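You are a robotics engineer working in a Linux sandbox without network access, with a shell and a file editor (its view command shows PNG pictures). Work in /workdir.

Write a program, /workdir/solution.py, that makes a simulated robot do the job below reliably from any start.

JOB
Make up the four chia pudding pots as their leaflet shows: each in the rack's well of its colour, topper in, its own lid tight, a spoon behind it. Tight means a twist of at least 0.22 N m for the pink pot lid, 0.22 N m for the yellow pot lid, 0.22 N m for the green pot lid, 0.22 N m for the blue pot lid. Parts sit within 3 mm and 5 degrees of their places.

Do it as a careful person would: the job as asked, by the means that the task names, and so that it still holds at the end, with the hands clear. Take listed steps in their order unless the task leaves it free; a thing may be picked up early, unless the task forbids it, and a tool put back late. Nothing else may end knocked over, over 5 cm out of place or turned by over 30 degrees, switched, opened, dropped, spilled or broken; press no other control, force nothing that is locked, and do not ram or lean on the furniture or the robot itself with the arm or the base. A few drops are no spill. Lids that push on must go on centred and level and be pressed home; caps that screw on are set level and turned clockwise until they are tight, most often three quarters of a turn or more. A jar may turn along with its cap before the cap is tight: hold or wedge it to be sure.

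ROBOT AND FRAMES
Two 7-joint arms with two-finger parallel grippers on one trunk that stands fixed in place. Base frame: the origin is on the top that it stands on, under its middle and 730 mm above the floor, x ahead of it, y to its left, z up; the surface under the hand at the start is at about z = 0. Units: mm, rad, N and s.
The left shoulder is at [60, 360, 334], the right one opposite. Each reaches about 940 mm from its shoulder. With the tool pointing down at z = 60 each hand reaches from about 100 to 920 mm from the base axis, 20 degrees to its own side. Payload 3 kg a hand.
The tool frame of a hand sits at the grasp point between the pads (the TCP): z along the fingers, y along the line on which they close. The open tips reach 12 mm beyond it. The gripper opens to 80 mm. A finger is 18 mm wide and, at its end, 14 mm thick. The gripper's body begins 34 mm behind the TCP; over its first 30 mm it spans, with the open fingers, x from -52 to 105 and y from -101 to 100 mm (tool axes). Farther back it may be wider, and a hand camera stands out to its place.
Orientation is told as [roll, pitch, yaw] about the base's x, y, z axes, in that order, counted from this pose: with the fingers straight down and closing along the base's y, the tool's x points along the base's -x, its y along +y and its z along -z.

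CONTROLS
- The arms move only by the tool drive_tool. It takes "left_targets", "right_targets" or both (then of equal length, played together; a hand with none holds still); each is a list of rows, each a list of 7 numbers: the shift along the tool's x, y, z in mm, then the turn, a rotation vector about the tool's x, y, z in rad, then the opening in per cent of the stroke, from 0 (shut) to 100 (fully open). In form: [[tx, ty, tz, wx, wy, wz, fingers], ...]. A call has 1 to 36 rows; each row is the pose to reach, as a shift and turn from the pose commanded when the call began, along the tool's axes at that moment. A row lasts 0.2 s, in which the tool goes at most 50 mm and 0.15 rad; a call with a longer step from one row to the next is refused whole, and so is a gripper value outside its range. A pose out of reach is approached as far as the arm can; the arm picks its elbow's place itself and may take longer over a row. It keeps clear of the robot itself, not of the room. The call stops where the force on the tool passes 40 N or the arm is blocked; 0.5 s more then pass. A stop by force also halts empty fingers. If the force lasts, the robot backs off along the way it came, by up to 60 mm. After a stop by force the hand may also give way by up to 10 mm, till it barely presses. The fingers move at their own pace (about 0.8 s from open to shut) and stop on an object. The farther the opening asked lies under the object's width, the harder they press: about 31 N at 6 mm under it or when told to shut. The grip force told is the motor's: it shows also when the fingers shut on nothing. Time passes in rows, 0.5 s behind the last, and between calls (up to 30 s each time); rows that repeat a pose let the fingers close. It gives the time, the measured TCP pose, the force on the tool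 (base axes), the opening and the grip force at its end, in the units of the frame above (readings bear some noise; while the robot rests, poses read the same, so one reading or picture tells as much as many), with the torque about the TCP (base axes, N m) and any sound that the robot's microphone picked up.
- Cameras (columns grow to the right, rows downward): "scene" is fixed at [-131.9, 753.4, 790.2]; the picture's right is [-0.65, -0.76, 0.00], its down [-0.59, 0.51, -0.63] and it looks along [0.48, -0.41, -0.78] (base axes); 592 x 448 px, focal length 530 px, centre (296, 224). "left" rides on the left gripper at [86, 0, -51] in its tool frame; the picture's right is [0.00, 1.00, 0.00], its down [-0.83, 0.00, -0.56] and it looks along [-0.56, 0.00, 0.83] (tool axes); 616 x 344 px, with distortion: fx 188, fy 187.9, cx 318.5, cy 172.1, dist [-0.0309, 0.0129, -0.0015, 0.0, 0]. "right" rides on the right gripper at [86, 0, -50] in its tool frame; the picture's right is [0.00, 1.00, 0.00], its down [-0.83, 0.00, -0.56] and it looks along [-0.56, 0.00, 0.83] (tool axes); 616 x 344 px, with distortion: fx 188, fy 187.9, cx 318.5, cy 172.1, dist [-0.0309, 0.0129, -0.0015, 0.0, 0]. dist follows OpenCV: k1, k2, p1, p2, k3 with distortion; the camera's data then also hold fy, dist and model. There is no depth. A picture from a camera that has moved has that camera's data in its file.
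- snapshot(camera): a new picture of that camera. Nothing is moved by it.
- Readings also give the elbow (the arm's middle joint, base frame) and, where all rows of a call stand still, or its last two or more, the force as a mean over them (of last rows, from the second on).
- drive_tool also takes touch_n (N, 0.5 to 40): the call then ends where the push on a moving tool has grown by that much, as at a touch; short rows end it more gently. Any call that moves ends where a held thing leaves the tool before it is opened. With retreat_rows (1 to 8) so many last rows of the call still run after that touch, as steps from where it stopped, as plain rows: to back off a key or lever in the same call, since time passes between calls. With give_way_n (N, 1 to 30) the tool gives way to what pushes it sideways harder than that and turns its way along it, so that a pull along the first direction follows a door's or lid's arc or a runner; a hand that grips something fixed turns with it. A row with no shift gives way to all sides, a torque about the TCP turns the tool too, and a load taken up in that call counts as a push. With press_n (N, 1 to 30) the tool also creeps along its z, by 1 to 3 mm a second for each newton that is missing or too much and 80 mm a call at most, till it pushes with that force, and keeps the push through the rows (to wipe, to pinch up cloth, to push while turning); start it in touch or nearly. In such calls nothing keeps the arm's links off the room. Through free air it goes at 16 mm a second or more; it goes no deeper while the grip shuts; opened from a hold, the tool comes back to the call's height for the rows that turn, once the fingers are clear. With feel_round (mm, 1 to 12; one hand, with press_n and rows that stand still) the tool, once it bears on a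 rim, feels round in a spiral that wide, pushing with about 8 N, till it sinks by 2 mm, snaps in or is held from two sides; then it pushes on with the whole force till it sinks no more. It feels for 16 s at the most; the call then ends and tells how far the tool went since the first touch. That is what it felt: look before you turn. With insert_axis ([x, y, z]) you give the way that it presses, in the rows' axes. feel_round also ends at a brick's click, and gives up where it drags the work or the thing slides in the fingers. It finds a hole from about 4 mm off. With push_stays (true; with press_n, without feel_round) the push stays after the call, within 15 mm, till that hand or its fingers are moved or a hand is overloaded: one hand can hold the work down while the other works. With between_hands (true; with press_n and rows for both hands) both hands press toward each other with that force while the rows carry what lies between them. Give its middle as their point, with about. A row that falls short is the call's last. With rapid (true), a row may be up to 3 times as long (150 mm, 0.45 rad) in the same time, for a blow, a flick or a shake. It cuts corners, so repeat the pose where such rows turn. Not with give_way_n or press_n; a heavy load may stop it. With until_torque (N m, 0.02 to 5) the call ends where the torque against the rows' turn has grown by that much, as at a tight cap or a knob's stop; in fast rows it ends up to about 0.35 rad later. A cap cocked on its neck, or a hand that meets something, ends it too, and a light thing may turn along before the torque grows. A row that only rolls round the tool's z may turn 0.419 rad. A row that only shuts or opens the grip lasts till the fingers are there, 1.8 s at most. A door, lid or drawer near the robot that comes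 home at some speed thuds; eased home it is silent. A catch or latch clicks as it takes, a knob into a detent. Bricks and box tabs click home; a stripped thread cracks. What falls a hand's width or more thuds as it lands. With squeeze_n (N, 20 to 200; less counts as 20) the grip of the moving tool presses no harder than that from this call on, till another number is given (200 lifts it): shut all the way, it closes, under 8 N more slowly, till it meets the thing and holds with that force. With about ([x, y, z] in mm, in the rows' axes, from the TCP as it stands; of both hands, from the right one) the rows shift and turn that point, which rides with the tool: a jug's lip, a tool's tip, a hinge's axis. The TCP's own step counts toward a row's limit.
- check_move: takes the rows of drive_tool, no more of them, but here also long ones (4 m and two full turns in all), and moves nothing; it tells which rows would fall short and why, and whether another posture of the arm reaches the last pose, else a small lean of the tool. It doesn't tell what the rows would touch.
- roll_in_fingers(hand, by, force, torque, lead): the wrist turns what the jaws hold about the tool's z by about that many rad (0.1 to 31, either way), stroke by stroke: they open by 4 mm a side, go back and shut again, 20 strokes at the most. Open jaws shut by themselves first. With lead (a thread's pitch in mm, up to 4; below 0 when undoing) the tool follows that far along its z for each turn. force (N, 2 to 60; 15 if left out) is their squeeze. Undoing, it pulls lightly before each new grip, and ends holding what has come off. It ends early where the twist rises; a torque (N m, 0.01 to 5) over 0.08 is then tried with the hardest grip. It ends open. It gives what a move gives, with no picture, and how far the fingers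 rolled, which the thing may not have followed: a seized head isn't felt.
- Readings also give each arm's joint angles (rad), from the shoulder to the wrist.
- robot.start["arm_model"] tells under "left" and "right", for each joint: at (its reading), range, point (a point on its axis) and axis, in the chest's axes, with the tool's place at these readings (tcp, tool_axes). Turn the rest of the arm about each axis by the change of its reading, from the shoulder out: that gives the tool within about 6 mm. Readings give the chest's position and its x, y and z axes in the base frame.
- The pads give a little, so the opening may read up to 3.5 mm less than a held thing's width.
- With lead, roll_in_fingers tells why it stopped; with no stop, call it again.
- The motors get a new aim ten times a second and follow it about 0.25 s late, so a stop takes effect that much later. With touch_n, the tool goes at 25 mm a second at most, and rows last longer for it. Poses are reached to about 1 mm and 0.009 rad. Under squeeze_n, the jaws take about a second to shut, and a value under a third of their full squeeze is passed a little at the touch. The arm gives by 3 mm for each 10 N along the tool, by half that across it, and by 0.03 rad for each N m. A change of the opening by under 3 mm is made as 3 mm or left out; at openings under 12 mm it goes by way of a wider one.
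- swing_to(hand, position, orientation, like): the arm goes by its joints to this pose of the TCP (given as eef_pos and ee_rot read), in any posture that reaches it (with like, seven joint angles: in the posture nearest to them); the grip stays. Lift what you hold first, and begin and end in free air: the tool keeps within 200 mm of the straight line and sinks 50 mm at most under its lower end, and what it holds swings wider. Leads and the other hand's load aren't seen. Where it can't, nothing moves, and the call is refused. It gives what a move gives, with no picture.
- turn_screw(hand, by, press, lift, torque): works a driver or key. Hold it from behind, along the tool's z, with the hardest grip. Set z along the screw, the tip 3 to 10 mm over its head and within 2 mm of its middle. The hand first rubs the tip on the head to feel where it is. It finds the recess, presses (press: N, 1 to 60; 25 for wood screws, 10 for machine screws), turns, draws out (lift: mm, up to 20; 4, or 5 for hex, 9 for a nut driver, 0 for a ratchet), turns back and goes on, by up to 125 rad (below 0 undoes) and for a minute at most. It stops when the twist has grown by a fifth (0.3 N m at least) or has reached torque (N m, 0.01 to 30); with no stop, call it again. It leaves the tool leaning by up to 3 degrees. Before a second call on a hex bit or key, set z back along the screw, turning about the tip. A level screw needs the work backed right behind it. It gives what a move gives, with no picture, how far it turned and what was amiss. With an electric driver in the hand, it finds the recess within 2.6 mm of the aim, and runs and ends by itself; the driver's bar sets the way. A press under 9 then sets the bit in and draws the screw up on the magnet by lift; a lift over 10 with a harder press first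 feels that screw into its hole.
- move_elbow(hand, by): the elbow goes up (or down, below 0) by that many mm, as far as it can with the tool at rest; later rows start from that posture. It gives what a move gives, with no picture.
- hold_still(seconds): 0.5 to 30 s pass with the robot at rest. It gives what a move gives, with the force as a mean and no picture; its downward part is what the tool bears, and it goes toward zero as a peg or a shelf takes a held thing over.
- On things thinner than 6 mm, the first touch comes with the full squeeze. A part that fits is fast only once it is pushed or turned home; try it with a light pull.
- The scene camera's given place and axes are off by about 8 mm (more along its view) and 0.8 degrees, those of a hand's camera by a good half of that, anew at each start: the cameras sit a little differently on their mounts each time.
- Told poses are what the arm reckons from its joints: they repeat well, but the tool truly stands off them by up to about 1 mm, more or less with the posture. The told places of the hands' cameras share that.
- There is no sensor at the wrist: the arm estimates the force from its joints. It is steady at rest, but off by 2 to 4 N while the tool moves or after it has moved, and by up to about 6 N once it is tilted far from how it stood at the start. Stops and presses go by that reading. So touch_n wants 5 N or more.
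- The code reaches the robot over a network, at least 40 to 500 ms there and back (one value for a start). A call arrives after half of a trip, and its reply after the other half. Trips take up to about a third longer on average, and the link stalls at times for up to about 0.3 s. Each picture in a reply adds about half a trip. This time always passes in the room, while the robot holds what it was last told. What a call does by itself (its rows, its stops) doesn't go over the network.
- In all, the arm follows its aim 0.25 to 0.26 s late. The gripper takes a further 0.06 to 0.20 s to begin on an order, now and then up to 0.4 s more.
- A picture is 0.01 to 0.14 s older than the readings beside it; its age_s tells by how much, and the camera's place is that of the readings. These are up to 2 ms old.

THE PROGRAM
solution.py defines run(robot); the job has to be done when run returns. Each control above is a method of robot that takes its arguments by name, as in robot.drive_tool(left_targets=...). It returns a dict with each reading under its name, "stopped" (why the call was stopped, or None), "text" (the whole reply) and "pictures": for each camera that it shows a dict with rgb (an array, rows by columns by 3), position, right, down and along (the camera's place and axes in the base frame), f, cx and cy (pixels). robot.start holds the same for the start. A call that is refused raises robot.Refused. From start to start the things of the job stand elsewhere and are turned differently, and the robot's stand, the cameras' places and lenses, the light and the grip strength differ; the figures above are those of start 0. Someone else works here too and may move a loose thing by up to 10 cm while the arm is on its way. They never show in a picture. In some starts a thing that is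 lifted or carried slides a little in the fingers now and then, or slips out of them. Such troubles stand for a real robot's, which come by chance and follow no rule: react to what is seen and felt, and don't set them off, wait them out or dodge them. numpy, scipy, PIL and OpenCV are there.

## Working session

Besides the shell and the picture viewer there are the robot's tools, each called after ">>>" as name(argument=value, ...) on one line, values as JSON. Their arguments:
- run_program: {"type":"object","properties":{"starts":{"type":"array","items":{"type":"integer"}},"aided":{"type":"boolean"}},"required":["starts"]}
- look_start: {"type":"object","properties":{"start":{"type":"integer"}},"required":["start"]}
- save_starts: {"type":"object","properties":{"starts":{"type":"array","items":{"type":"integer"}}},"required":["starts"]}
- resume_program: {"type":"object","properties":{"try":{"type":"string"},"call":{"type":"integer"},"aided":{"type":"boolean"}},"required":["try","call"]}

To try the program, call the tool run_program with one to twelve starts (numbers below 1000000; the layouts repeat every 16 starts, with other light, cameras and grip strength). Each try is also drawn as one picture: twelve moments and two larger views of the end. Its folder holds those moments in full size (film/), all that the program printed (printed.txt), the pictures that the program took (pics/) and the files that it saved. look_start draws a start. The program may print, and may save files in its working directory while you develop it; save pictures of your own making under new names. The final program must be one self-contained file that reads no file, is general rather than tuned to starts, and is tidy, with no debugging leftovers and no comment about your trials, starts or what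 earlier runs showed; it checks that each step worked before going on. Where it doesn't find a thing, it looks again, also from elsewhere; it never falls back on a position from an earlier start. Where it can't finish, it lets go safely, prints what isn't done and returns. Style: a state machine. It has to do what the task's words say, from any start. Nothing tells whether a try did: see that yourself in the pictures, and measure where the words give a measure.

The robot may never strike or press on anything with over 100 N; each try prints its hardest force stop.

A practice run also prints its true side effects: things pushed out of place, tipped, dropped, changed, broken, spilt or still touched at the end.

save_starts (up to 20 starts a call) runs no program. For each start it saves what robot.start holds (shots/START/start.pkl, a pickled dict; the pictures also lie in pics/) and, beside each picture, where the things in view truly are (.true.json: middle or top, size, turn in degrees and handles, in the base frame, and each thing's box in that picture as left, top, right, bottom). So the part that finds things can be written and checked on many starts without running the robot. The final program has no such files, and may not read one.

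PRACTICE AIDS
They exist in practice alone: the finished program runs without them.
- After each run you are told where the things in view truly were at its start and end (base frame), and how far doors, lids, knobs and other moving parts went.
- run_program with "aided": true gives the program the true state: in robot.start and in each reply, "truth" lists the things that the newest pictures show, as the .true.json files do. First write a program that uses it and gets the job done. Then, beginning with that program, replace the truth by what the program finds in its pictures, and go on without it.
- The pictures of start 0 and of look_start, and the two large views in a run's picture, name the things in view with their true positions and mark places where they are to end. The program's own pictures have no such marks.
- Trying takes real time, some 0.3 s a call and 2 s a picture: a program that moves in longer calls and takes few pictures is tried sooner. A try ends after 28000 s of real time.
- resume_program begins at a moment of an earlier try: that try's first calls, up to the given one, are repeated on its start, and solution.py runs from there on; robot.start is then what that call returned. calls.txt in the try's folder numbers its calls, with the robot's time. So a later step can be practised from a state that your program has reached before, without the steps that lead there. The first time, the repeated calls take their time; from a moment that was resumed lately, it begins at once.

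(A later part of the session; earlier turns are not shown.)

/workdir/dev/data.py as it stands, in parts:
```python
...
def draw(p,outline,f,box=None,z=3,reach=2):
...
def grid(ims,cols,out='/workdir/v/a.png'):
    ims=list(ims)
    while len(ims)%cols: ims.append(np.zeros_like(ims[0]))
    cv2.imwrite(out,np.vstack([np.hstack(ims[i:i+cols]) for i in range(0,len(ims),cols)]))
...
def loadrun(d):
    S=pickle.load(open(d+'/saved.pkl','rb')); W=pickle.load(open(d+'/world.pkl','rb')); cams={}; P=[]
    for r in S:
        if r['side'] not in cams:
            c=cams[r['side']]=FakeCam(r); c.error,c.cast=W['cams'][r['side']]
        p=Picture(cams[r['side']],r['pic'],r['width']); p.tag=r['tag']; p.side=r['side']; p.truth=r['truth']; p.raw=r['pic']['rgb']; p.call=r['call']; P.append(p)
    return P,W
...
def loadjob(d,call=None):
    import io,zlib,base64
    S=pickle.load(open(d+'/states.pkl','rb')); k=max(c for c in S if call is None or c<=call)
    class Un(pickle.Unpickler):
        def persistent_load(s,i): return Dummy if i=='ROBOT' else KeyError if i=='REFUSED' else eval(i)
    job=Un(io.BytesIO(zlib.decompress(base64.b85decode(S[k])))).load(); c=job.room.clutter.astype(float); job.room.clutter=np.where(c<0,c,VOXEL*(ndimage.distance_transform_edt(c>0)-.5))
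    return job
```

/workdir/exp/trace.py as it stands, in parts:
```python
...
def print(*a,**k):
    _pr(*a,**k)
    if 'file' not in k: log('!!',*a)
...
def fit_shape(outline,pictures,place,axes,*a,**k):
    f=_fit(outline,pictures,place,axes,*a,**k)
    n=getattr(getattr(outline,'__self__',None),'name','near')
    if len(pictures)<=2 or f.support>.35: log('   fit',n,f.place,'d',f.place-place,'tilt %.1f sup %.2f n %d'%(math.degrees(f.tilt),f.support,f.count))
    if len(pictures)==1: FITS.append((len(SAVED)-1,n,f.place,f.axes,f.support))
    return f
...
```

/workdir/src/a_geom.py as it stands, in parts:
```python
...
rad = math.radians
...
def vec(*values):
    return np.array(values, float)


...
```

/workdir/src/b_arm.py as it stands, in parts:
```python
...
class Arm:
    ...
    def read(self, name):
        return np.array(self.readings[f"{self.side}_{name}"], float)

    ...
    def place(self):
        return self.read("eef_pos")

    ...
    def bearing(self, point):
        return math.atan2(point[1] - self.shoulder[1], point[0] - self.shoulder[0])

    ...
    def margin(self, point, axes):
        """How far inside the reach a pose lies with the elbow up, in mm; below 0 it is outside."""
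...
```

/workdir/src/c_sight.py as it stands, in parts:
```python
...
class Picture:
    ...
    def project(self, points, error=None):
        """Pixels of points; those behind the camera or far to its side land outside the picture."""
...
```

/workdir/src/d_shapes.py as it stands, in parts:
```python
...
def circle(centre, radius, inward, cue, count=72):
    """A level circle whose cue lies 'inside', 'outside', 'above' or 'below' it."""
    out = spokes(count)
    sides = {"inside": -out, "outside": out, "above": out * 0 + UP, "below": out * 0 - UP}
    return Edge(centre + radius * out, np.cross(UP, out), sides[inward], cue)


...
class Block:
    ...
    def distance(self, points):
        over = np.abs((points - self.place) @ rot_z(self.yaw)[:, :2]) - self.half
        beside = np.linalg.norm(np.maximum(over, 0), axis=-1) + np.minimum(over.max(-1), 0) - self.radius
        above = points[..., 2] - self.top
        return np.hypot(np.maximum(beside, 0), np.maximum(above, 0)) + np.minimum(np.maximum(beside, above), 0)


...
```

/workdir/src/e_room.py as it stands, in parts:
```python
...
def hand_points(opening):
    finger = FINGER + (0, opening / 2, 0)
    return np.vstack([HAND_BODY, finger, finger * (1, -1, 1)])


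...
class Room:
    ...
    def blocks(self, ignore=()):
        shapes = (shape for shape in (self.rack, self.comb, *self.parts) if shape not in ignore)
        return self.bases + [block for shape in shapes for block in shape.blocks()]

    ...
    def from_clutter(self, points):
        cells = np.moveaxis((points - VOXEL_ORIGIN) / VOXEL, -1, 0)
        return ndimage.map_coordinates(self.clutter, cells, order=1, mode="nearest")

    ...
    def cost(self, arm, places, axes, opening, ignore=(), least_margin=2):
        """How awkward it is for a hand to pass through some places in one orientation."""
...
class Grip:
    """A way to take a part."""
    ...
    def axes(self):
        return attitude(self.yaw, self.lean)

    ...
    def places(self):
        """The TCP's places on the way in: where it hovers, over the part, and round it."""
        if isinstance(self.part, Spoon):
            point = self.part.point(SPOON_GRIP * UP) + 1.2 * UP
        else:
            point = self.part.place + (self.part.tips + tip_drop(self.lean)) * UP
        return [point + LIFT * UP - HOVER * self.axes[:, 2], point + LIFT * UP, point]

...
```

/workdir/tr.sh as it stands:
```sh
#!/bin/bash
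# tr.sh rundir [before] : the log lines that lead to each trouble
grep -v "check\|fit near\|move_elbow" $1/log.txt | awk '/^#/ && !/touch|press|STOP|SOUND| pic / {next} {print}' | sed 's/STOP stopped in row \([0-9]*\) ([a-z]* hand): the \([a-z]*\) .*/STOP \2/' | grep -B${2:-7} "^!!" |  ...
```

```bash
cd /workdir; ls runs/042_start1015 runs/042_start1011; cat runs/042_start1015/printed.txt | cut -c1-200 | head -40; echo; ./tr.sh runs/042_start1015 8 | head -90
```

```text
runs/042_start1011:
calls.txt
film
film.png
fits.pkl
log.txt
pics
printed.txt
saved.pkl
solution.py
states.pkl
world.pkl

runs/042_start1015:
calls.txt
film
film.png
fits.pkl
log.txt
pics
printed.txt
saved.pkl
solution.py
states.pkl
world.pkl
pink lid on: no hand can take the pink lid
pink lid on: the right arm was stopped on its way (stopped in row 15 (right hand): the force on the tool passed its limit at 40 N (the readings are from after the stop); the commanded pose is now the 
pink lid on: no hand can take the pink lid
pink lid on: no hand can take the pink lid
pink lid on: the right arm was stopped on its way (stopped in row 15 (right hand): the arm was blocked (hand on something outside); the commanded pose is now the measured one)
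pink lid on: no hand can take the pink lid
pink lid on: no hand can take the pink lid
pink lid on: the right arm was stopped on its way (stopped in row 15 (right hand): the force on the tool passed its limit at 40 N (the readings are from after the stop); the commanded pose is now the 
Not done: pink lid on; pink lid tight; spoon behind the pink pot; spoon facing the pink pot

   aim [258.1 -30.2  72.6]
#266 l7 t580 [258.7 -30.   99.8] [-49.6  47.2] F [-1.3  1.   1.3] Mz -0.15 w50.4 touch_n=7.0 STOP force
   short_of -1.4
#269 pic 37
   fit granola topper [258.1 -30.   71.1] d [-0.1 -0.2 -0.2] tilt 0.1 sup 0.88 n 63
   look_at [258.1 -30.   71.1] tilt 0.1 sup 0.88
STATE 269
== fetch pink lid on
!! pink lid on: no hand can take the pink lid
== release pink lid on
== look_round pink lid on
#278 pic 38
#282 pic 39
#284 r36 t611 [ 580.9 -156.9  358.7] [-18.   23.6] F [0.3 0.1 0.8] Mz 0.07 w62.5 STOP force
!! pink lid on: the right arm was stopped on its way (stopped in row 15 (right hand): the force on the tool passed its limit at 40 N (t
--
#475 l3 t1033 [258.6 -32.9  88.8] [39.   0.2] F [-3.6  5.1 24.5] Mz -0.14 w57.9 press_n=24.0
#476 l3 t1034 [259.1 -33.1  87. ] [39.   0.2] F [-2.9  4.7 24.9] Mz -0.10 w57.9 press_n=29.0
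#477 l7 t1035 [259.6 -33.3  85.9] [34.7  0.2] F [ 0.6 -0.7  0.7] Mz -0.14 w57.9 press_n=29.0 until_torque=0.26 STOP torque
#480 pic 59
   fit blue lid [259.2 -33.8  72.3] d [ 1.2 -0.9  0.3] tilt 0.4 sup 0.90 n 133
   look_at [259.2 -33.8  72.3] tilt 0.4 sup 0.90
STATE 480
== fetch pink lid on
!! pink lid on: no hand can take the pink lid
--
   fit rack [267.3  55.1   0. ] d [-0.7 -0.9  0. ] tilt 0.0 sup 0.14 n 93
   fit rack [274.8  95.7   0. ] d [-0.   0.2  0. ] tilt 0.0 sup 0.74 n 758
   fit spoon comb [402.1 123.3   0. ] d [ 0.1 -0.7  0. ] tilt 0.0 sup 0.91 n 714
   fit spoon comb [399.7  78.4   0. ] d [-0.3  0.4  0. ] tilt 0.0 sup 0.66 n 520
   fit pink lid [180.  380.6   0. ] d [2.  0.6 0. ] tilt 0.0 sup 0.74 n 548
== lay_aside pink lid on
STATE 507
== fetch pink lid on
!! pink lid on: no hand can take the pink lid
== release pink lid on
== look_round pink lid on
#515 pic 65
#519 pic 66
#521 r36 t1134 [ 576.5 -160.5  357.8] [-18.2  23.7] F [0.3 0.7 1.4] Mz 0.09 w62.5 STOP arm
!! pink lid on: the right arm was stopped on its way (stopped in row 15 (right hand): the arm was blocked (hand on something outside); 
--
   fit rack [267.1  62.4   0. ] d [ 1.1 -1.6  0. ] tilt 0.0 sup 0.15 n 100
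   fit rack [274.6  95.8   0. ] d [-0.   0.2  0. ] tilt 0.0 sup 0.75 n 783
   fit spoon comb [402.  122.8   0. ] d [ 0.  -1.2  0. ] tilt 0.0 sup 0.94 n 748
   fit spoon comb [404.1 162.3   0. ] d [ 0.1 -5.7  0. ] tilt 0.0 sup 0.72 n 556
   fit pink lid [180.  380.3   0. ] d [2.  0.3 0. ] tilt 0.0 sup 0.71 n 518
== lay_aside pink lid on
STATE 541
== fetch pink lid on
!! pink lid on: no hand can take the pink lid
--
   fit rack [267.7  55.    0. ] d [-0.3 -1.   0. ] tilt 0.0 sup 0.14 n 95
   fit rack [274.6  95.9   0. ] d [0.  0.1 0. ] tilt 0.0 sup 0.75 n 767
   fit spoon comb [402.1 123.3   0. ] d [ 0.1 -0.7  0. ] tilt 0.0 sup 0.91 n 719
   fit spoon comb [399.7  78.9   0. ] d [-0.3  0.9  0. ] tilt 0.0 sup 0.66 n 520
   fit pink lid [180.1 380.3   0. ] d [2.1 0.3 0. ] tilt 0.0 sup 0.70 n 521
== lay_aside pink lid on
STATE 566
== fetch pink lid on
!! pink lid on: no hand can take the pink lid
== release pink lid on
== look_round pink lid on
#574 pic 77
#578 pic 78
#580 r36 t1279 [ 581.7 -154.   357.5] [-17.9  23.7] F [ 2.1 -0.9  0.1] Mz -0.04 w62.5 STOP force
!! pink lid on: the right arm was stopped on its way (stopped in row 15 (right hand): the force on the tool passed its limit at 40 N (t
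--
#917 pic 107
#921 pic 108
   fit rack [274.3  95.7   0. ] d [ 0.3 -0.2  0. ] tilt 0.0 sup 0.64 n 756
   fit strawberry topper [259.5 224.4  71. ] d [ 0.2 -0.3 -0.3] tilt 0.7 sup 0.74 n 107
   look_at [259.5 224.4  71. ] tilt 0.7 sup 0.74
   fit strawberry topper [259.5 224.4  71. ] d [ 0.2 -0.3 -0.3] tilt 0.7 sup 0.74 n 107
   look_at [259.5 224.4  71. ] tilt 0.7 sup 0.74
== finish spoon facing the blue pot
!! Not done: pink lid on; pink lid tight; spoon behind the pink pot; spoon facing the pink pot
```

```bash
cd /workdir; cat runs/042_start1011/printed.txt | cut -c1-200 | head -30; grep -B12 "^!!" runs/042_start1011/log.txt | grep -v "^#.* [lr][0-9]* t" | head -60 | cut -c1-150
```

```text
spoon facing the pink pot: the rack is not where it was
spoon facing the blue pot: the rack is not where it was
spoon facing the pink pot: the rack is not where it was
spoon facing the blue pot: the rack is not where it was
spoon facing the pink pot: the rack is not where it was
spoon facing the pink pot: the rack is not where it was
spoon facing the pink pot: the rack is not where it was
Not done: spoon facing the pink pot
   fit spoon [372.3 275.4  19.9] d [ 1.5  0.4 -2.1] tilt 0.2 sup 0.54 n 151
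   fit spoon [371.6 275.3  38.7] d [0.8 0.3 8.7] tilt 1.3 sup 0.59 n 165
   look_at [371.2 274.8   8. ] tilt 1.4 sup 0.63
STATE 609
== turn spoon facing the pink pot
#613 move_elbow t1229 [-0.665, -0.806, -0.298, 2.574, -0.216, 1.358, 0.216] [-91.9, -271.9, 609.8] None
   hover_for left lean 0 -70 -> 87
#616 pic 64
   fit rack [326.2 147.1   0.5] d [ 0.1 -0.2  0.5] tilt 0.0 sup 0.23 n 100
!! spoon facing the pink pot: the rack is not where it was
--
#769 move_elbow t1540 [0.581, 0.112, 0.307, 2.449, -0.066, 0.59, -0.171] [140.9, -277.1, 639.0] None
   hover_for right lean 0 64 -> 88
#770 pic 80
   fit rack [326.3 147.4   0.1] d [ 0.1 -0.1  0.1] tilt 0.0 sup 0.26 n 115
!! spoon facing the blue pot: the rack is not where it was
--
   fit spoon [363.3  17.8  24.2] d [-0.7  0.3  2.2] tilt 1.6 sup 0.51 n 143
   fit spoon [364.5  18.2  28.5] d [ 0.6  0.6 -1.5] tilt 1.3 sup 0.44 n 125
   look_at [363.8  17.3   9. ] tilt 1.1 sup 0.52
STATE 782
== turn spoon facing the pink pot
#786 move_elbow t1578 [-0.707, -0.798, -0.264, 2.574, -0.195, 1.356, 0.195] [-84.0, -265.0, 612.1] None
   hover_for left lean 0 -70 -> 87
#789 pic 83
   fit rack [326.8 146.9   0.2] d [-0.  -0.8  0.2] tilt 0.0 sup 0.23 n 101
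!! spoon facing the pink pot: the rack is not where it was
--
   look_at [316.7 277.   73. ] tilt 0.2 sup 0.88
   fit spoon [371.6 274.9   8.1] d [ 0.7 -0.5  2.1] tilt 1.4 sup 0.67 n 190
   fit spoon [371.6 274.7   8.3] d [ 0.7 -0.6 -5.7] tilt 1.5 sup 0.67 n 189
   fit spoon [371.6 275.9  25.6] d [0.6 0.5 3.6] tilt 1.7 sup 0.60 n 169
   fit spoon [371.8 275.4  36.9] d [0.9 0.1 6.9] tilt 1.5 sup 0.55 n 155
   look_at [371.6 274.9   8.1] tilt 1.4 sup 0.67
STATE 802
== turn spoon facing the blue pot
   hover_for right lean 0 64 -> 88
#805 pic 86
   fit rack [326.4 147.6   0.3] d [0.2 0.1 0.3] tilt 0.0 sup 0.25 n 111
!! spoon facing the blue pot: the rack is not where it was
--
   fit spoon [360.7  15.1  21.1] d [-3.1 -2.5 -0.9] tilt 5.7 sup 0.49 n 137
   fit spoon [360.6  14.9  27.7] d [-3.2 -2.8 -2.3] tilt 4.1 sup 0.48 n 135
   look_at [362.1  15.1   8.5] tilt 2.3 sup 0.54
STATE 815
== turn spoon facing the pink pot
#819 move_elbow t1658 [-0.867, -0.782, -0.145, 2.581, -0.101, 1.337, 0.098] [-56.1, -242.0, 616.2] None
   hover_for left lean 0 -70 -> 87
#822 pic 89
   fit rack [326.5 147.    0.3] d [-0.1 -0.7  0.3] tilt 0.0 sup 0.22 n 95
!! spoon facing the pink pot: the rack is not where it was
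--
STATE 846
== turn spoon facing the pink pot
   hover_for left lean 0 -70 -> 87
#851 pic 93
   fit rack [326.5 146.7   0.4] d [ 0.1 -1.   0.4] tilt 0.0 sup 0.23 n 100
!! spoon facing the pink pot: the rack is not where it was
--
   fit spoon [371.2 276.   23.8] d [0.5 0.6 1.8] tilt 1.5 sup 0.65 n 182
```

View /workdir/runs/042_start1015/film.png

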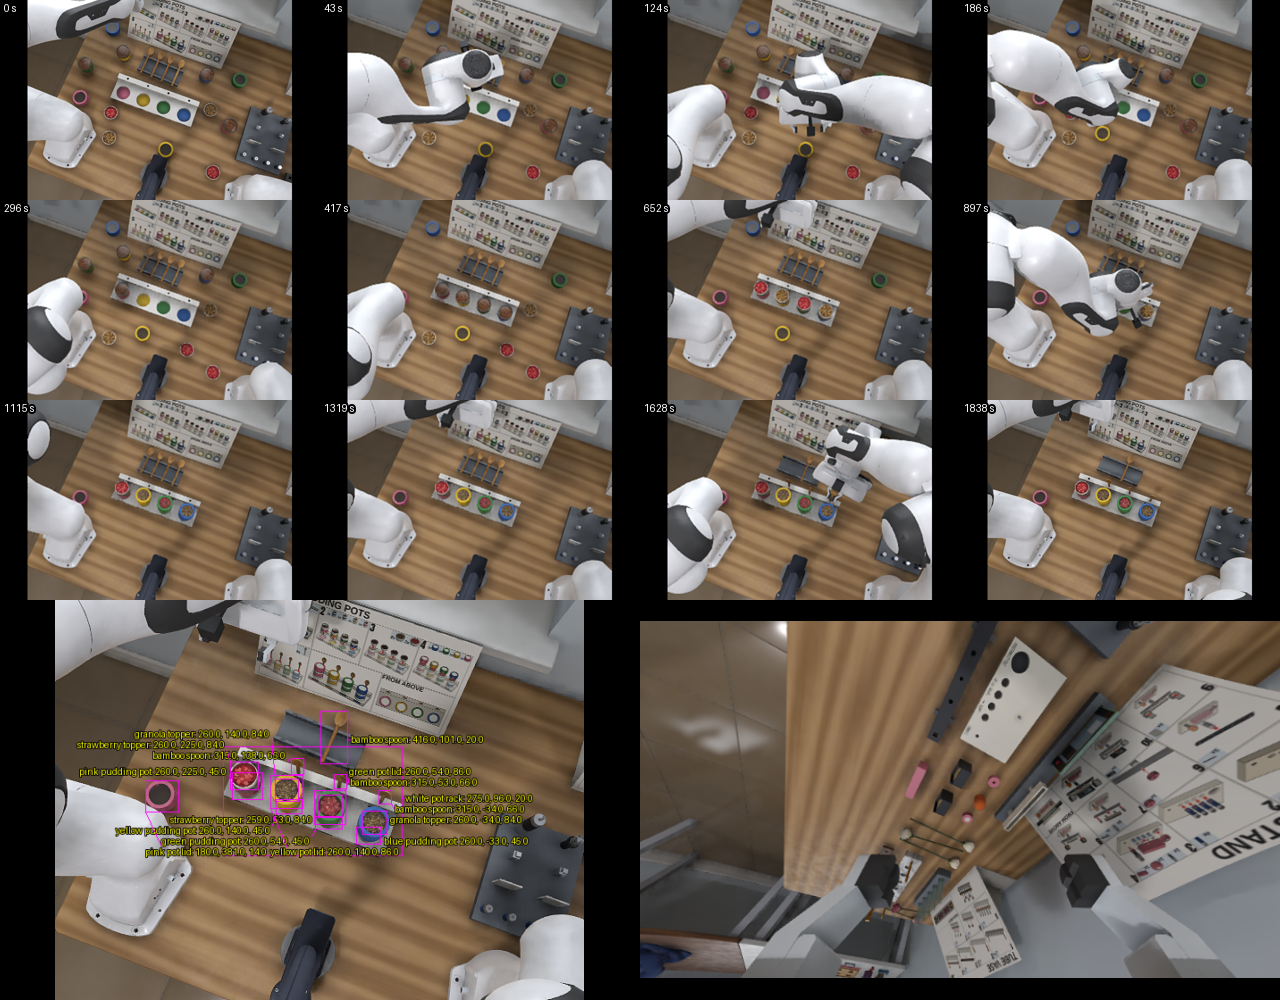

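```bash
cd /workdir; sed -n '/^STATE 269/,/^#290/p' runs/042_start1015/log.txt | grep -v "   fit" | cut -c1-330 | head -40; cat dev/data.py dev/show.py dev/t_hem.py
```

```text
STATE 269
== fetch pink lid on
!! pink lid on: no hand can take the pink lid
== release pink lid on
#270 l2 t585 [258.9 -29.8 154.6] [-49.6  47.2] F [-2.1 -0.3 -0.4] Mz -0.37 w62.4
#271 l3 t586 [259.  -29.5 200.3] [-49.6  47.2] F [-2.2  0.4  0.1] Mz -0.42 w62.4
== check pink lid on
== look_round pink lid on
#273 l36 t595 [219.7 636.9 399.9] [59.9 -0.2] F [-0.2 -0.3 -0.3] Mz -0.19 w62.4
#274 l1 t596 [220.1 636.8 399.9] [59.9 -0.1] F [-0.2 -0.2 -0.3] Mz -0.19 w62.4
#276 r25 t602 [420.4 -60.8 340.1] [ 0.1 34. ] F [ 0.  -1.2  0.7] Mz -0.10 w62.5
#277 move_elbow t603 [0.063, 0.075, 0.51, 1.946, 0.278, 1.637, 0.527] [153.0, -314.1, 644.0] None
#278 pic 38
#280 r11 t606 [420.2 199.7 339.9] [ 0.1 34. ] F [ 0.9 -1.5  0.2] Mz 0.04 w62.5
#281 move_elbow t607 [0.574, 0.707, 0.461, 1.098, 0.195, 1.733, 0.984] [259.8, -186.9, 526.2] None
#282 pic 39
#284 r36 t611 [ 580.9 -156.9  358.7] [-18.   23.6] F [0.3 0.1 0.8] Mz 0.07 w62.5 STOP stopped in row 15 (right hand): the force on the tool passed its limit at 40 N (the readings are from after the stop); the commanded pose is now the measured one
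!! pink lid on: the right arm was stopped on its way (stopped in row 15 (right hand): the force on the tool passed its limit at 40 N (the readings are from after the stop); the commanded pose is now the measured one)
== look_round pink lid on
#286 r8 t613 [ 390.  -190.5  339.9] [-0.2 34.2] F [ 0.4 -0.5 -0.1] Mz 0.05 w62.5
#287 pic 40
#289 r11 t617 [388.2  70.  339.7] [ 0.2 34.1] F [-0.4 -0.2  1.4] Mz 0.10 w62.5
#290 move_elbow t618 [0.358, 0.255, 0.456, 1.742, 0.312, 1.592, 0.759] [189.0, -273.1, 620.8] None
import sys,glob,pickle,importlib,types,os
import numpy as np, cv2
src=''.join(open(f).read() for f in sorted(glob.glob('/workdir/src/*.py')))
exec(compile(src,'sol','exec'))
class FakeCam:
    def __init__(s,rec):
        place,axes=told_pose(rec['pic']); s.seat=rec['axes'].T@(place-rec['place']),rec['axes'].T@axes
        s.error=np.zeros(6); s.cast=np.zeros(2)
def load(d):
    S=pickle.load(open(d+'/saved.pkl','rb')); cams={}; P=[]
    for r in S:
        c=cams.setdefault(r['side'],FakeCam(r)); p=Picture(c,r['pic'],r['width']); p.tag=r['tag']; p.side=r['side']; p.truth=r['truth']; p.raw=r['pic']['rgb']; P.append(p)
    return cams,P
def alltruth(P):
    T={}
    for p in P:
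        for t in p.truth: T[(t['name'],)+tuple(int(round(v/8)) for v in t['centre'][:2])]=t
    out=[]
    for t in T.values():
        if not any(o['name']==t['name'] and np.hypot(*(np.array(o['centre'])-t['centre'])[:2])<8 for o in out): out.append(t)
    return out
def draw(p,outline,f,box=None,z=3,reach=2):
    pts,found,nrm,n=trace(outline,p,f.place,f.axes,p.camera.error,reach)
    E=np.vstack([p.project(f.place+e.points@f.axes.T) for e in outline(f.axes.T@(p.eye-f.place))])
    if box is None:
        c=(E.min(0)+E.max(0))/2; h=(E.max(0)-E.min(0)).max()/2+8; box=(c[0]-h,c[1]-h,2*h,2*h); z=z/(2*h)
    M=np.array([[z,0,-box[0]*z],[0,z,-box[1]*z]],float)
    im=cv2.warpAffine(p.raw[...,::-1].copy(),M,(int(round(box[2]*z)),int(round(box[3]*z))),flags=cv2.INTER_CUBIC)
    im=(255*(im/255.)**.75).astype(np.uint8)
    for A,col in ((E,(0,0,255)),(found,(0,255,255))):
        for q in A: cv2.circle(im,tuple(int(v) for v in np.clip((M@[*q,1])*16,-1e5,1e5)),16,col,-1,cv2.LINE_AA,4)
    return im[::-1,::-1].copy()
def grid(ims,cols,out='/workdir/v/a.png'):
    ims=list(ims)
    while len(ims)%cols: ims.append(np.zeros_like(ims[0]))
    cv2.imwrite(out,np.vstack([np.hstack(ims[i:i+cols]) for i in range(0,len(ims),cols)]))
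def ready(d):
    cams,P=load(d); T=alltruth(P); rack=Rack(); rk=[t for t in T if 'rack' in t['name']][0]
    rack.place=at_height(rk['centre'],0); rack.axes=rot_z(rad(rk['yaw']+90))
    for s in cams:
        ps=[p for p in P if p.side==s]
        f=fit_shape(rack.outline,ps,rack.place,rack.axes,rack.spread,(10,8,6,4,3,2,2),calibrate=True); cams[s].error=f.camera_error
        pts=rack.point(np.array([(x,y,RAIL_TOP) for x in (37,41,45) for y in np.r_[-110:-60:5,-25:26:5,60:110:5]]))
        cams[s].cast=np.median(np.vstack([look_up(p.chroma(),p.project(pts))[look_up(p.clear,p.project(pts))>.9] for p in ps]),0)
    for p in P: p.renew()
    return P,T,rack
def loadrun(d):
    S=pickle.load(open(d+'/saved.pkl','rb')); W=pickle.load(open(d+'/world.pkl','rb')); cams={}; P=[]
    for r in S:
        if r['side'] not in cams:
            c=cams[r['side']]=FakeCam(r); c.error,c.cast=W['cams'][r['side']]
        p=Picture(cams[r['side']],r['pic'],r['width']); p.tag=r['tag']; p.side=r['side']; p.truth=r['truth']; p.raw=r['pic']['rgb']; p.call=r['call']; P.append(p)
    return P,W
def crop(p,point,half,size=400,gamma=.75):
    c=p.project(np.array(point,float)); z=size/(2*half); M=np.array([[z,0,-(c[0]-half)*z],[0,z,-(c[1]-half)*z]])
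    im=cv2.warpAffine(p.raw[...,::-1].copy(),M,(size,size),flags=cv2.INTER_CUBIC)
    return (255*(im/255.)**gamma).astype(np.uint8)[::-1,::-1].copy()
class Dummy:
    Refused=KeyError
def loadjob(d,call=None):
    import io,zlib,base64
    S=pickle.load(open(d+'/states.pkl','rb')); k=max(c for c in S if call is None or c<=call)
    class Un(pickle.Unpickler):
        def persistent_load(s,i): return Dummy if i=='ROBOT' else KeyError if i=='REFUSED' else eval(i)
    job=Un(io.BytesIO(zlib.decompress(base64.b85decode(S[k])))).load(); c=job.room.clutter.astype(float); job.room.clutter=np.where(c<0,c,VOXEL*(ndimage.distance_transform_edt(c>0)-.5))
    return job
# show.py rundir idx[:x,y,z,half] ...   whole pictures, or crops round a point
exec(open('/workdir/dev/data.py').read())
P,W=loadrun(sys.argv[1]); ims=[]
for a in sys.argv[2:]:
    i,_,r=a.partition(':'); p=P[int(i)]
    if r:
        v=list(map(float,r.split(','))); im=crop(p,v[:3],v[3],320)
    else: im=(255*(p.raw[::-1,::-1,::-1]/255.)**.75).astype(np.uint8).copy()
    cv2.putText(im,i,(3,14),0,.5,(0,255,255),1); ims.append(im)
grid(ims,4 if ims[0].shape[1]==320 else 2)
exec(open('/workdir/dev/data.py').read())
import time
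def best_cost(room,arms,m):
    best=1e3
    for lean,arm in product(LEANS,arms):
        if 20*lean>best or best<14: break
        for g in takes_for(room,arm,m,lean)[:1]: best=min(best,g.cost)
    return best
for d in sys.argv[1:]:
    S=pickle.load(open(d+'/states.pkl','rb')); job=loadjob(d,min(S)); room=job.room; room.barred=[]; arms=list(job.arms.values()); room.bases=Room(arms).bases
    sp=room.later(()).bare_spots(arms); print(d,len(sp),[tuple(s[:2].round().astype(int).tolist()) for s in sp[:8]])
    for part in room.parts:
        if isinstance(part,(Topper,Lid)):
            later=room.later((Pot,Topper) if isinstance(part,Topper) else Part); m=copy.copy(part); best=best_cost(later,arms,m)
            if best>EASY:
                s='  %s(%.0f,%.0f) later %.0f now %.0f:'%(part.name[-3:],*part.place[:2],best,best_cost(room,arms,part))
                for spot in sp[:10:2]:
                    seat=Seat(spot,LIFT,[]); gs=grips_for(room,arms,part,seat); m.place=spot
                    s+=' %s/%.0f'%('%.0f'%gs[0].cost if gs else '-',best_cost(later,arms,m))
                print(s)
```

```bash
cd /workdir; cat > /tmp/t.py <<'E'
exec(open('/workdir/dev/data.py').read())
P,W=loadrun('runs/042_start1015'); ims=[]
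for i in (0,38,40,1):
    p=P[i]; im=(255*(p.raw[:,:,::-1]/255.)**.75).astype(np.uint8).copy()
    for z in (0,100,200,300,358):
        q=p.project(vec(580,-200,z)); cv2.circle(im,tuple(int(v) for v in q),3,(0,0,255),-1)
    ims.append(im[::-1,::-1].copy())
grid(ims,2)
c=W['clutter'].astype(float); top=(c<0).sum(2)
for ix in range(50,85,2): print(-100+ix*10,''.join('%3d'%top[ix,iy] for iy in range(20,75,2)))
print('    ',''.join('%3d'%(-70+iy) for iy in range(20,75,2)))
E
python3 /tmp/t.py; grep -n "^28[2-5]" runs/042_start1015/calls.txt | cut -c1-200
```

```text
400   0  0  0  0  0  0  0  0  0  0  0  0  0  0  0  0  0  0  0  0  0  0  0  0  0  0  0  0
420  19  0  0  0  0  0  0  0  0  0  0  0  0  0  0  0  0  0  0  0  0  0  0  0  0  0  0  0
440  12  0  0  0  0  0  0  0  0  0  0  0  0  0  0  0  0  0  0  0  0  0  0  0  0  0  0  0
460   5  0  0  0  0  0  0  0  0  0  0  0  0  0  0  0  0  0  0  0  0  0  0  0  0  0  0  0
480   0  0  0  0  0  0  0  0  0  0  0  0  0  0  0  0  0  0  0  0  0  0  0  0  0  0  0  0
500  31 31 31 31 31 31  0  0  0  0  0  0  0  0  0  0  0  0  0  0  3  5  7  9 11 13 16  0
520  31 31 31 31 31 31  0  0  0  0  0  0  0  0  0  0  0  0  0  0  6  8 10 12 14 16 18 21
540  31 31 31 31 31 31  0  0  0  0  0  0  0  0  0  0  0  0  0  0  9 11 13 15 17 19 21 23
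560  31 31 31 31 31 31  0  0  0  0  0  0  0  0  0  0  0  0  0  0 11 13 16 18 20 31 31 31
580  31 31 31 31 31 31  0  0  0  0  0  0  0  0  0  0  0  0  0  0 14 16 31 12 31 31 31 31
600  31 31 31 31 31 31  0  0  0  0  0  0  0  0  0  0  0  0  0  0  7 31 31 31 31 31 31 31
620  31 31 31 31 31 31  0  0  0  0  0  0  0  0  0  0  0  0  0  0  6 31 31 31 31 31 31 31
640  31 31 31 31 31 31  0  0  0  0  0  0  0  0  0  0  0  0  0  0  4 31 31 31 31 31 31 31
660  31 31 31 31 31 31 30 28 28 28 28 28 28 28 28 28 28 28 28 28 29 31 31 31 31 31 31 31
680  31 31 31 31 31 31 31 31 31 31 31 31 31 31 31 31 31 31 31 31 31 31 31 31 31 31 31 31
700  31 31 31 31 31 31 31 31 31 31 31 31 31 31 31 31 31 31 31 31 31 31 31 31 31 31 31 31
720  31 31 31 31 31 31 31 31 31 31 31 31 31 31 31 31 31 31 31 31 31 31 31 31 31 31 31 31
740  31 31 31 31 31 31 31 31 31 31 31 31 31 31 31 31 31 31 31 31 31 31 31 31 31 31 31 31
     -50-48-46-44-42-40-38-36-34-32-30-28-26-24-22-20-18-16-14-12-10 -8 -6 -4 -2  0  2  4
282:282 606.9 s snapshot
283:283 607.2 s check_move
284:284 610.7 s drive_tool
285:285 610.8 s check_move
```

View /workdir/v/a.png

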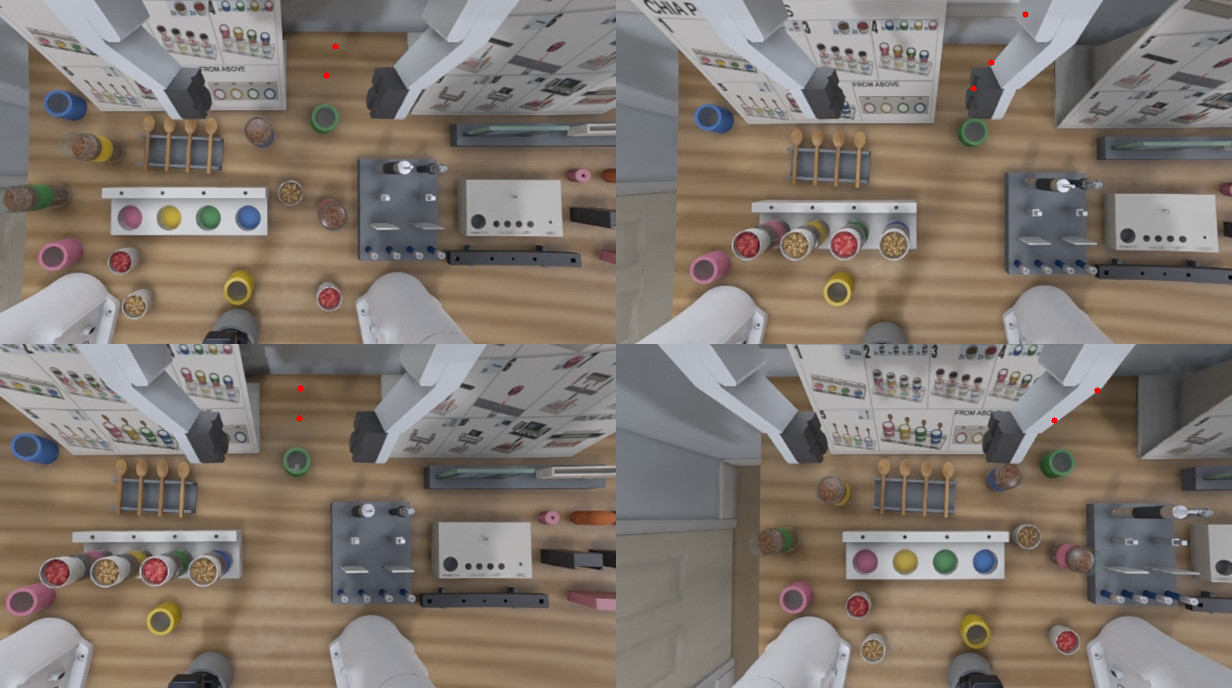

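```bash
cd /workdir; cat > /tmp/t.py <<'E'
exec(open('/workdir/dev/data.py').read())
d='runs/042_start1015'
job=loadjob(d,269); room=job.room; arms=job.arms
lid=[p for p in room.parts if p.name=='pink lid'][0]; print(lid.place, room.rack.place)
arm=arms['left']; print(arm.shoulder)
for lean in np.radians([32,40,48,56,64]):
    print('lean',round(math.degrees(lean)))
    for sw in range(-60,61,20):
        yaw=arm.bearing(lid.place)+rad(sw); g=Grip(0,arm,lid,yaw,lean); pl=g.places()
        cloud=np.array(pl)[:,None]+hand_points(g.opening)@g.axes.T
        ds=[(round(float(b.distance(cloud).min())),b.place[:2].round().tolist(),b.top) for b in room.blocks([lid])]
        print('  ',sw,'margin %.0f'%min(arm.margin(p,g.axes) for p in pl),'zmin %.0f'%cloud[...,2].min(),min(ds),'clut %.0f'%room.from_clutter(cloud).min(),'cost %.0f'%room.cost(arm,pl,g.axes,g.opening,[lid]))
E
python3 /tmp/t.py; python3 dev/show.py runs/042_start1015 2:160,380,30,70 3:160,380,30,90 4:160,380,30,70 5:160,380,30,70 6:160,380,30,70 1:160,380,30,70 0:160,380,30,70 7:160,380,30,70
```

```text
[179.83303875 380.71850249   0.        ] [272.507677    99.21651665   0.        ]
[ 60.1 360.  334.1]
lean 32
   -60 margin -67 zmin 5 (-24, [60.0, 360.0], 155) clut 123 cost inf
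   -40 margin -53 zmin 5 (-19, [60.0, 360.0], 155) clut 133 cost inf
   -20 margin -44 zmin 5 (-32, [60.0, 360.0], 155) clut 133 cost inf
   0 margin -41 zmin 5 (-32, [60.0, 360.0], 155) clut 120 cost inf
   20 margin -44 zmin 5 (-32, [60.0, 360.0], 155) clut 114 cost inf
   40 margin -53 zmin 5 (-19, [60.0, 360.0], 155) clut 119 cost inf
   60 margin -67 zmin 5 (-24, [60.0, 360.0], 155) clut 103 cost inf
lean 40
   -60 margin -40 zmin 5 (-18, [60.0, 360.0], 155) clut 125 cost inf
   -40 margin -24 zmin 5 (-12, [60.0, 360.0], 155) clut 145 cost inf
   -20 margin -13 zmin 5 (-21, [60.0, 360.0], 155) clut 138 cost inf
   0 margin -10 zmin 5 (-19, [60.0, 360.0], 155) clut 90 cost inf
   20 margin -13 zmin 5 (-21, [60.0, 360.0], 155) clut 83 cost inf
   40 margin -24 zmin 5 (-12, [60.0, 360.0], 155) clut 117 cost inf
   60 margin -40 zmin 5 (-18, [60.0, 360.0], 155) clut 104 cost inf
lean 48
   -60 margin -12 zmin 5 (-18, [60.0, 360.0], 155) clut 128 cost inf
   -40 margin 6 zmin 5 (-5, [60.0, 360.0], 155) clut 119 cost inf
   -20 margin 18 zmin 5 (-6, [60.0, 360.0], 155) clut 123 cost inf
   0 margin 22 zmin 5 (-3, [60.0, 360.0], 155) clut 64 cost inf
   20 margin 18 zmin 5 (-6, [60.0, 360.0], 155) clut 56 cost inf
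   40 margin 6 zmin 5 (-5, [60.0, 360.0], 155) clut 99 cost inf
   60 margin -12 zmin 5 (-18, [60.0, 360.0], 155) clut 105 cost inf
lean 56
   -60 margin 18 zmin 3 (-18, [60.0, 360.0], 155) clut 125 cost inf
   -40 margin 37 zmin 3 (-5, [60.0, 360.0], 155) clut 89 cost inf
   -20 margin 49 zmin 3 (9, [257.0, 228.0], np.float64(84.00000000000006)) clut 93 cost 8
   0 margin 53 zmin 3 (14, [60.0, 360.0], 155) clut 44 cost 3
   20 margin 49 zmin 3 (10, [60.0, 360.0], 155) clut 35 cost 4
   40 margin 37 zmin 3 (-5, [60.0, 360.0], 155) clut 84 cost inf
   60 margin 18 zmin 3 (-18, [60.0, 360.0], 155) clut 107 cost inf
lean 64
   -60 margin 47 zmin -7 (-19, [257.0, 228.0], np.float64(96.80000000000024)) clut 111 cost inf
   -40 margin 67 zmin -7 (-6, [257.0, 228.0], np.float64(96.80000000000024)) clut 60 cost inf
   -20 margin 79 zmin -7 (8, [257.0, 228.0], np.float64(84.00000000000006)) clut 53 cost inf
   0 margin 84 zmin -7 (19, [273.0, 99.0], 20.0) clut 31 cost inf
   20 margin 79 zmin -7 (12, [60.0, 360.0], 155) clut 20 cost inf
   40 margin 67 zmin -7 (-5, [60.0, 360.0], 155) clut 71 cost inf
   60 margin 47 zmin -7 (-18, [60.0, 360.0], 155) clut 108 cost inf
```

View /workdir/v/a.png

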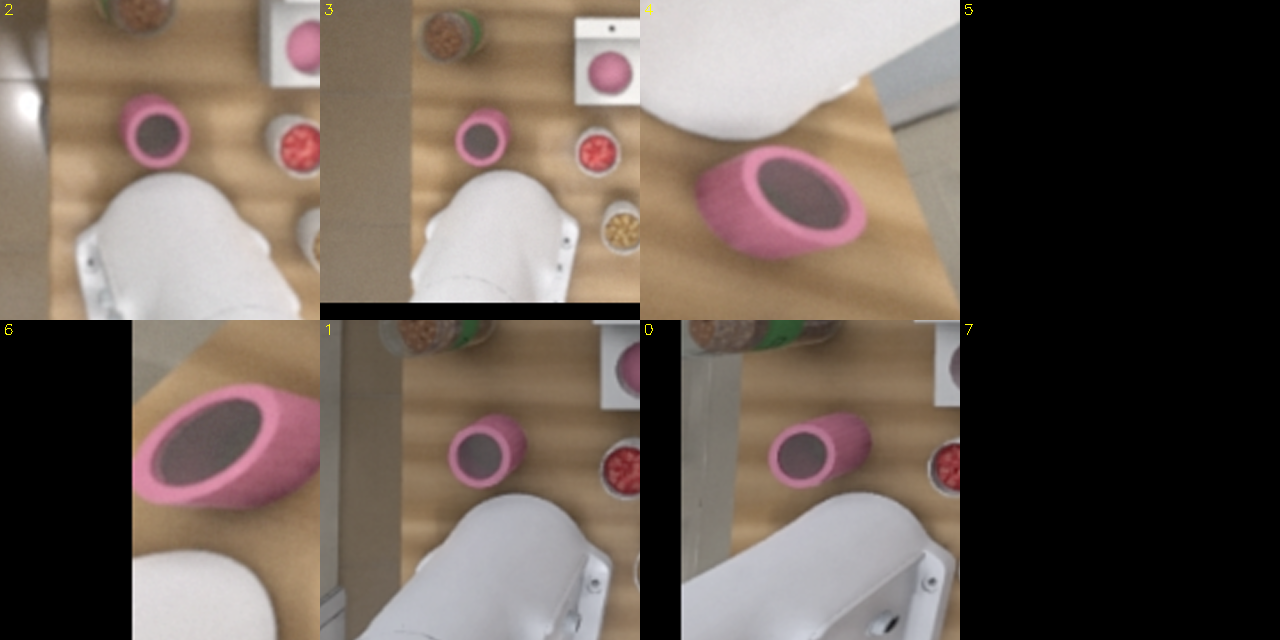

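```bash
cd /workdir; cat > /tmp/t.py <<'E'
exec(open('/workdir/dev/data.py').read())
d='runs/042_start1011'
P,W=loadrun(d); ims=[]
for call,i in ((609,64),(760,80)):
    job=loadjob(d,call+5); rack=job.room.rack; p=P[i]
    f=fit_shape(rack.outline,[p],rack.place,rack.axes,vec(4,4,1,0,0,.01),(8,5,3,2)); print(f.count,f.sought)
    ims.append(draw(p,rack.outline,f,(0,0,616,344),2))
grid(ims,1)
E
python3 /tmp/t.py; grep -h -A3 "hover_for" runs/042_start101[0467]/log.txt runs/036*/log.txt | grep "fit rack" | awk '{print $(NF-2),$NF}' | sort -n | tr '\n' ';' | cut -c1-700
```

```text
102 442
116 436
0.25 114;0.27 123;0.27 124;0.27 126;0.27 126;0.28 111;0.28 118;0.28 124;0.31 122;0.31 131;0.31 148;0.32 124;0.34 159;0.35 134;0.42 150;0.42 153;0.43 152;0.43 173;0.43 177;0.43 180;0.43 184;0.44 178;0.44 181;0.45 151;0.46 169;0.48 164;0.48 186;0.48 190;0.49 165;0.49 186;0.50 168;0.50 184;0.50 189;0.50 192;0.51 189;0.52 115;0.52 121;0.52 133;0.53 118;0.53 201;0.54 171;0.54 196;0.55 213;0.56 175;0.56 183;0.56 205;0.57 126;0.58 123;0.58 191;0.58 241;0.59 121;0.59 137;0.59 152;0.60 196;0.60 218;0.61 122;0.67 235;0.68 264;0.70 133;0.72 161;0.76 143;
```

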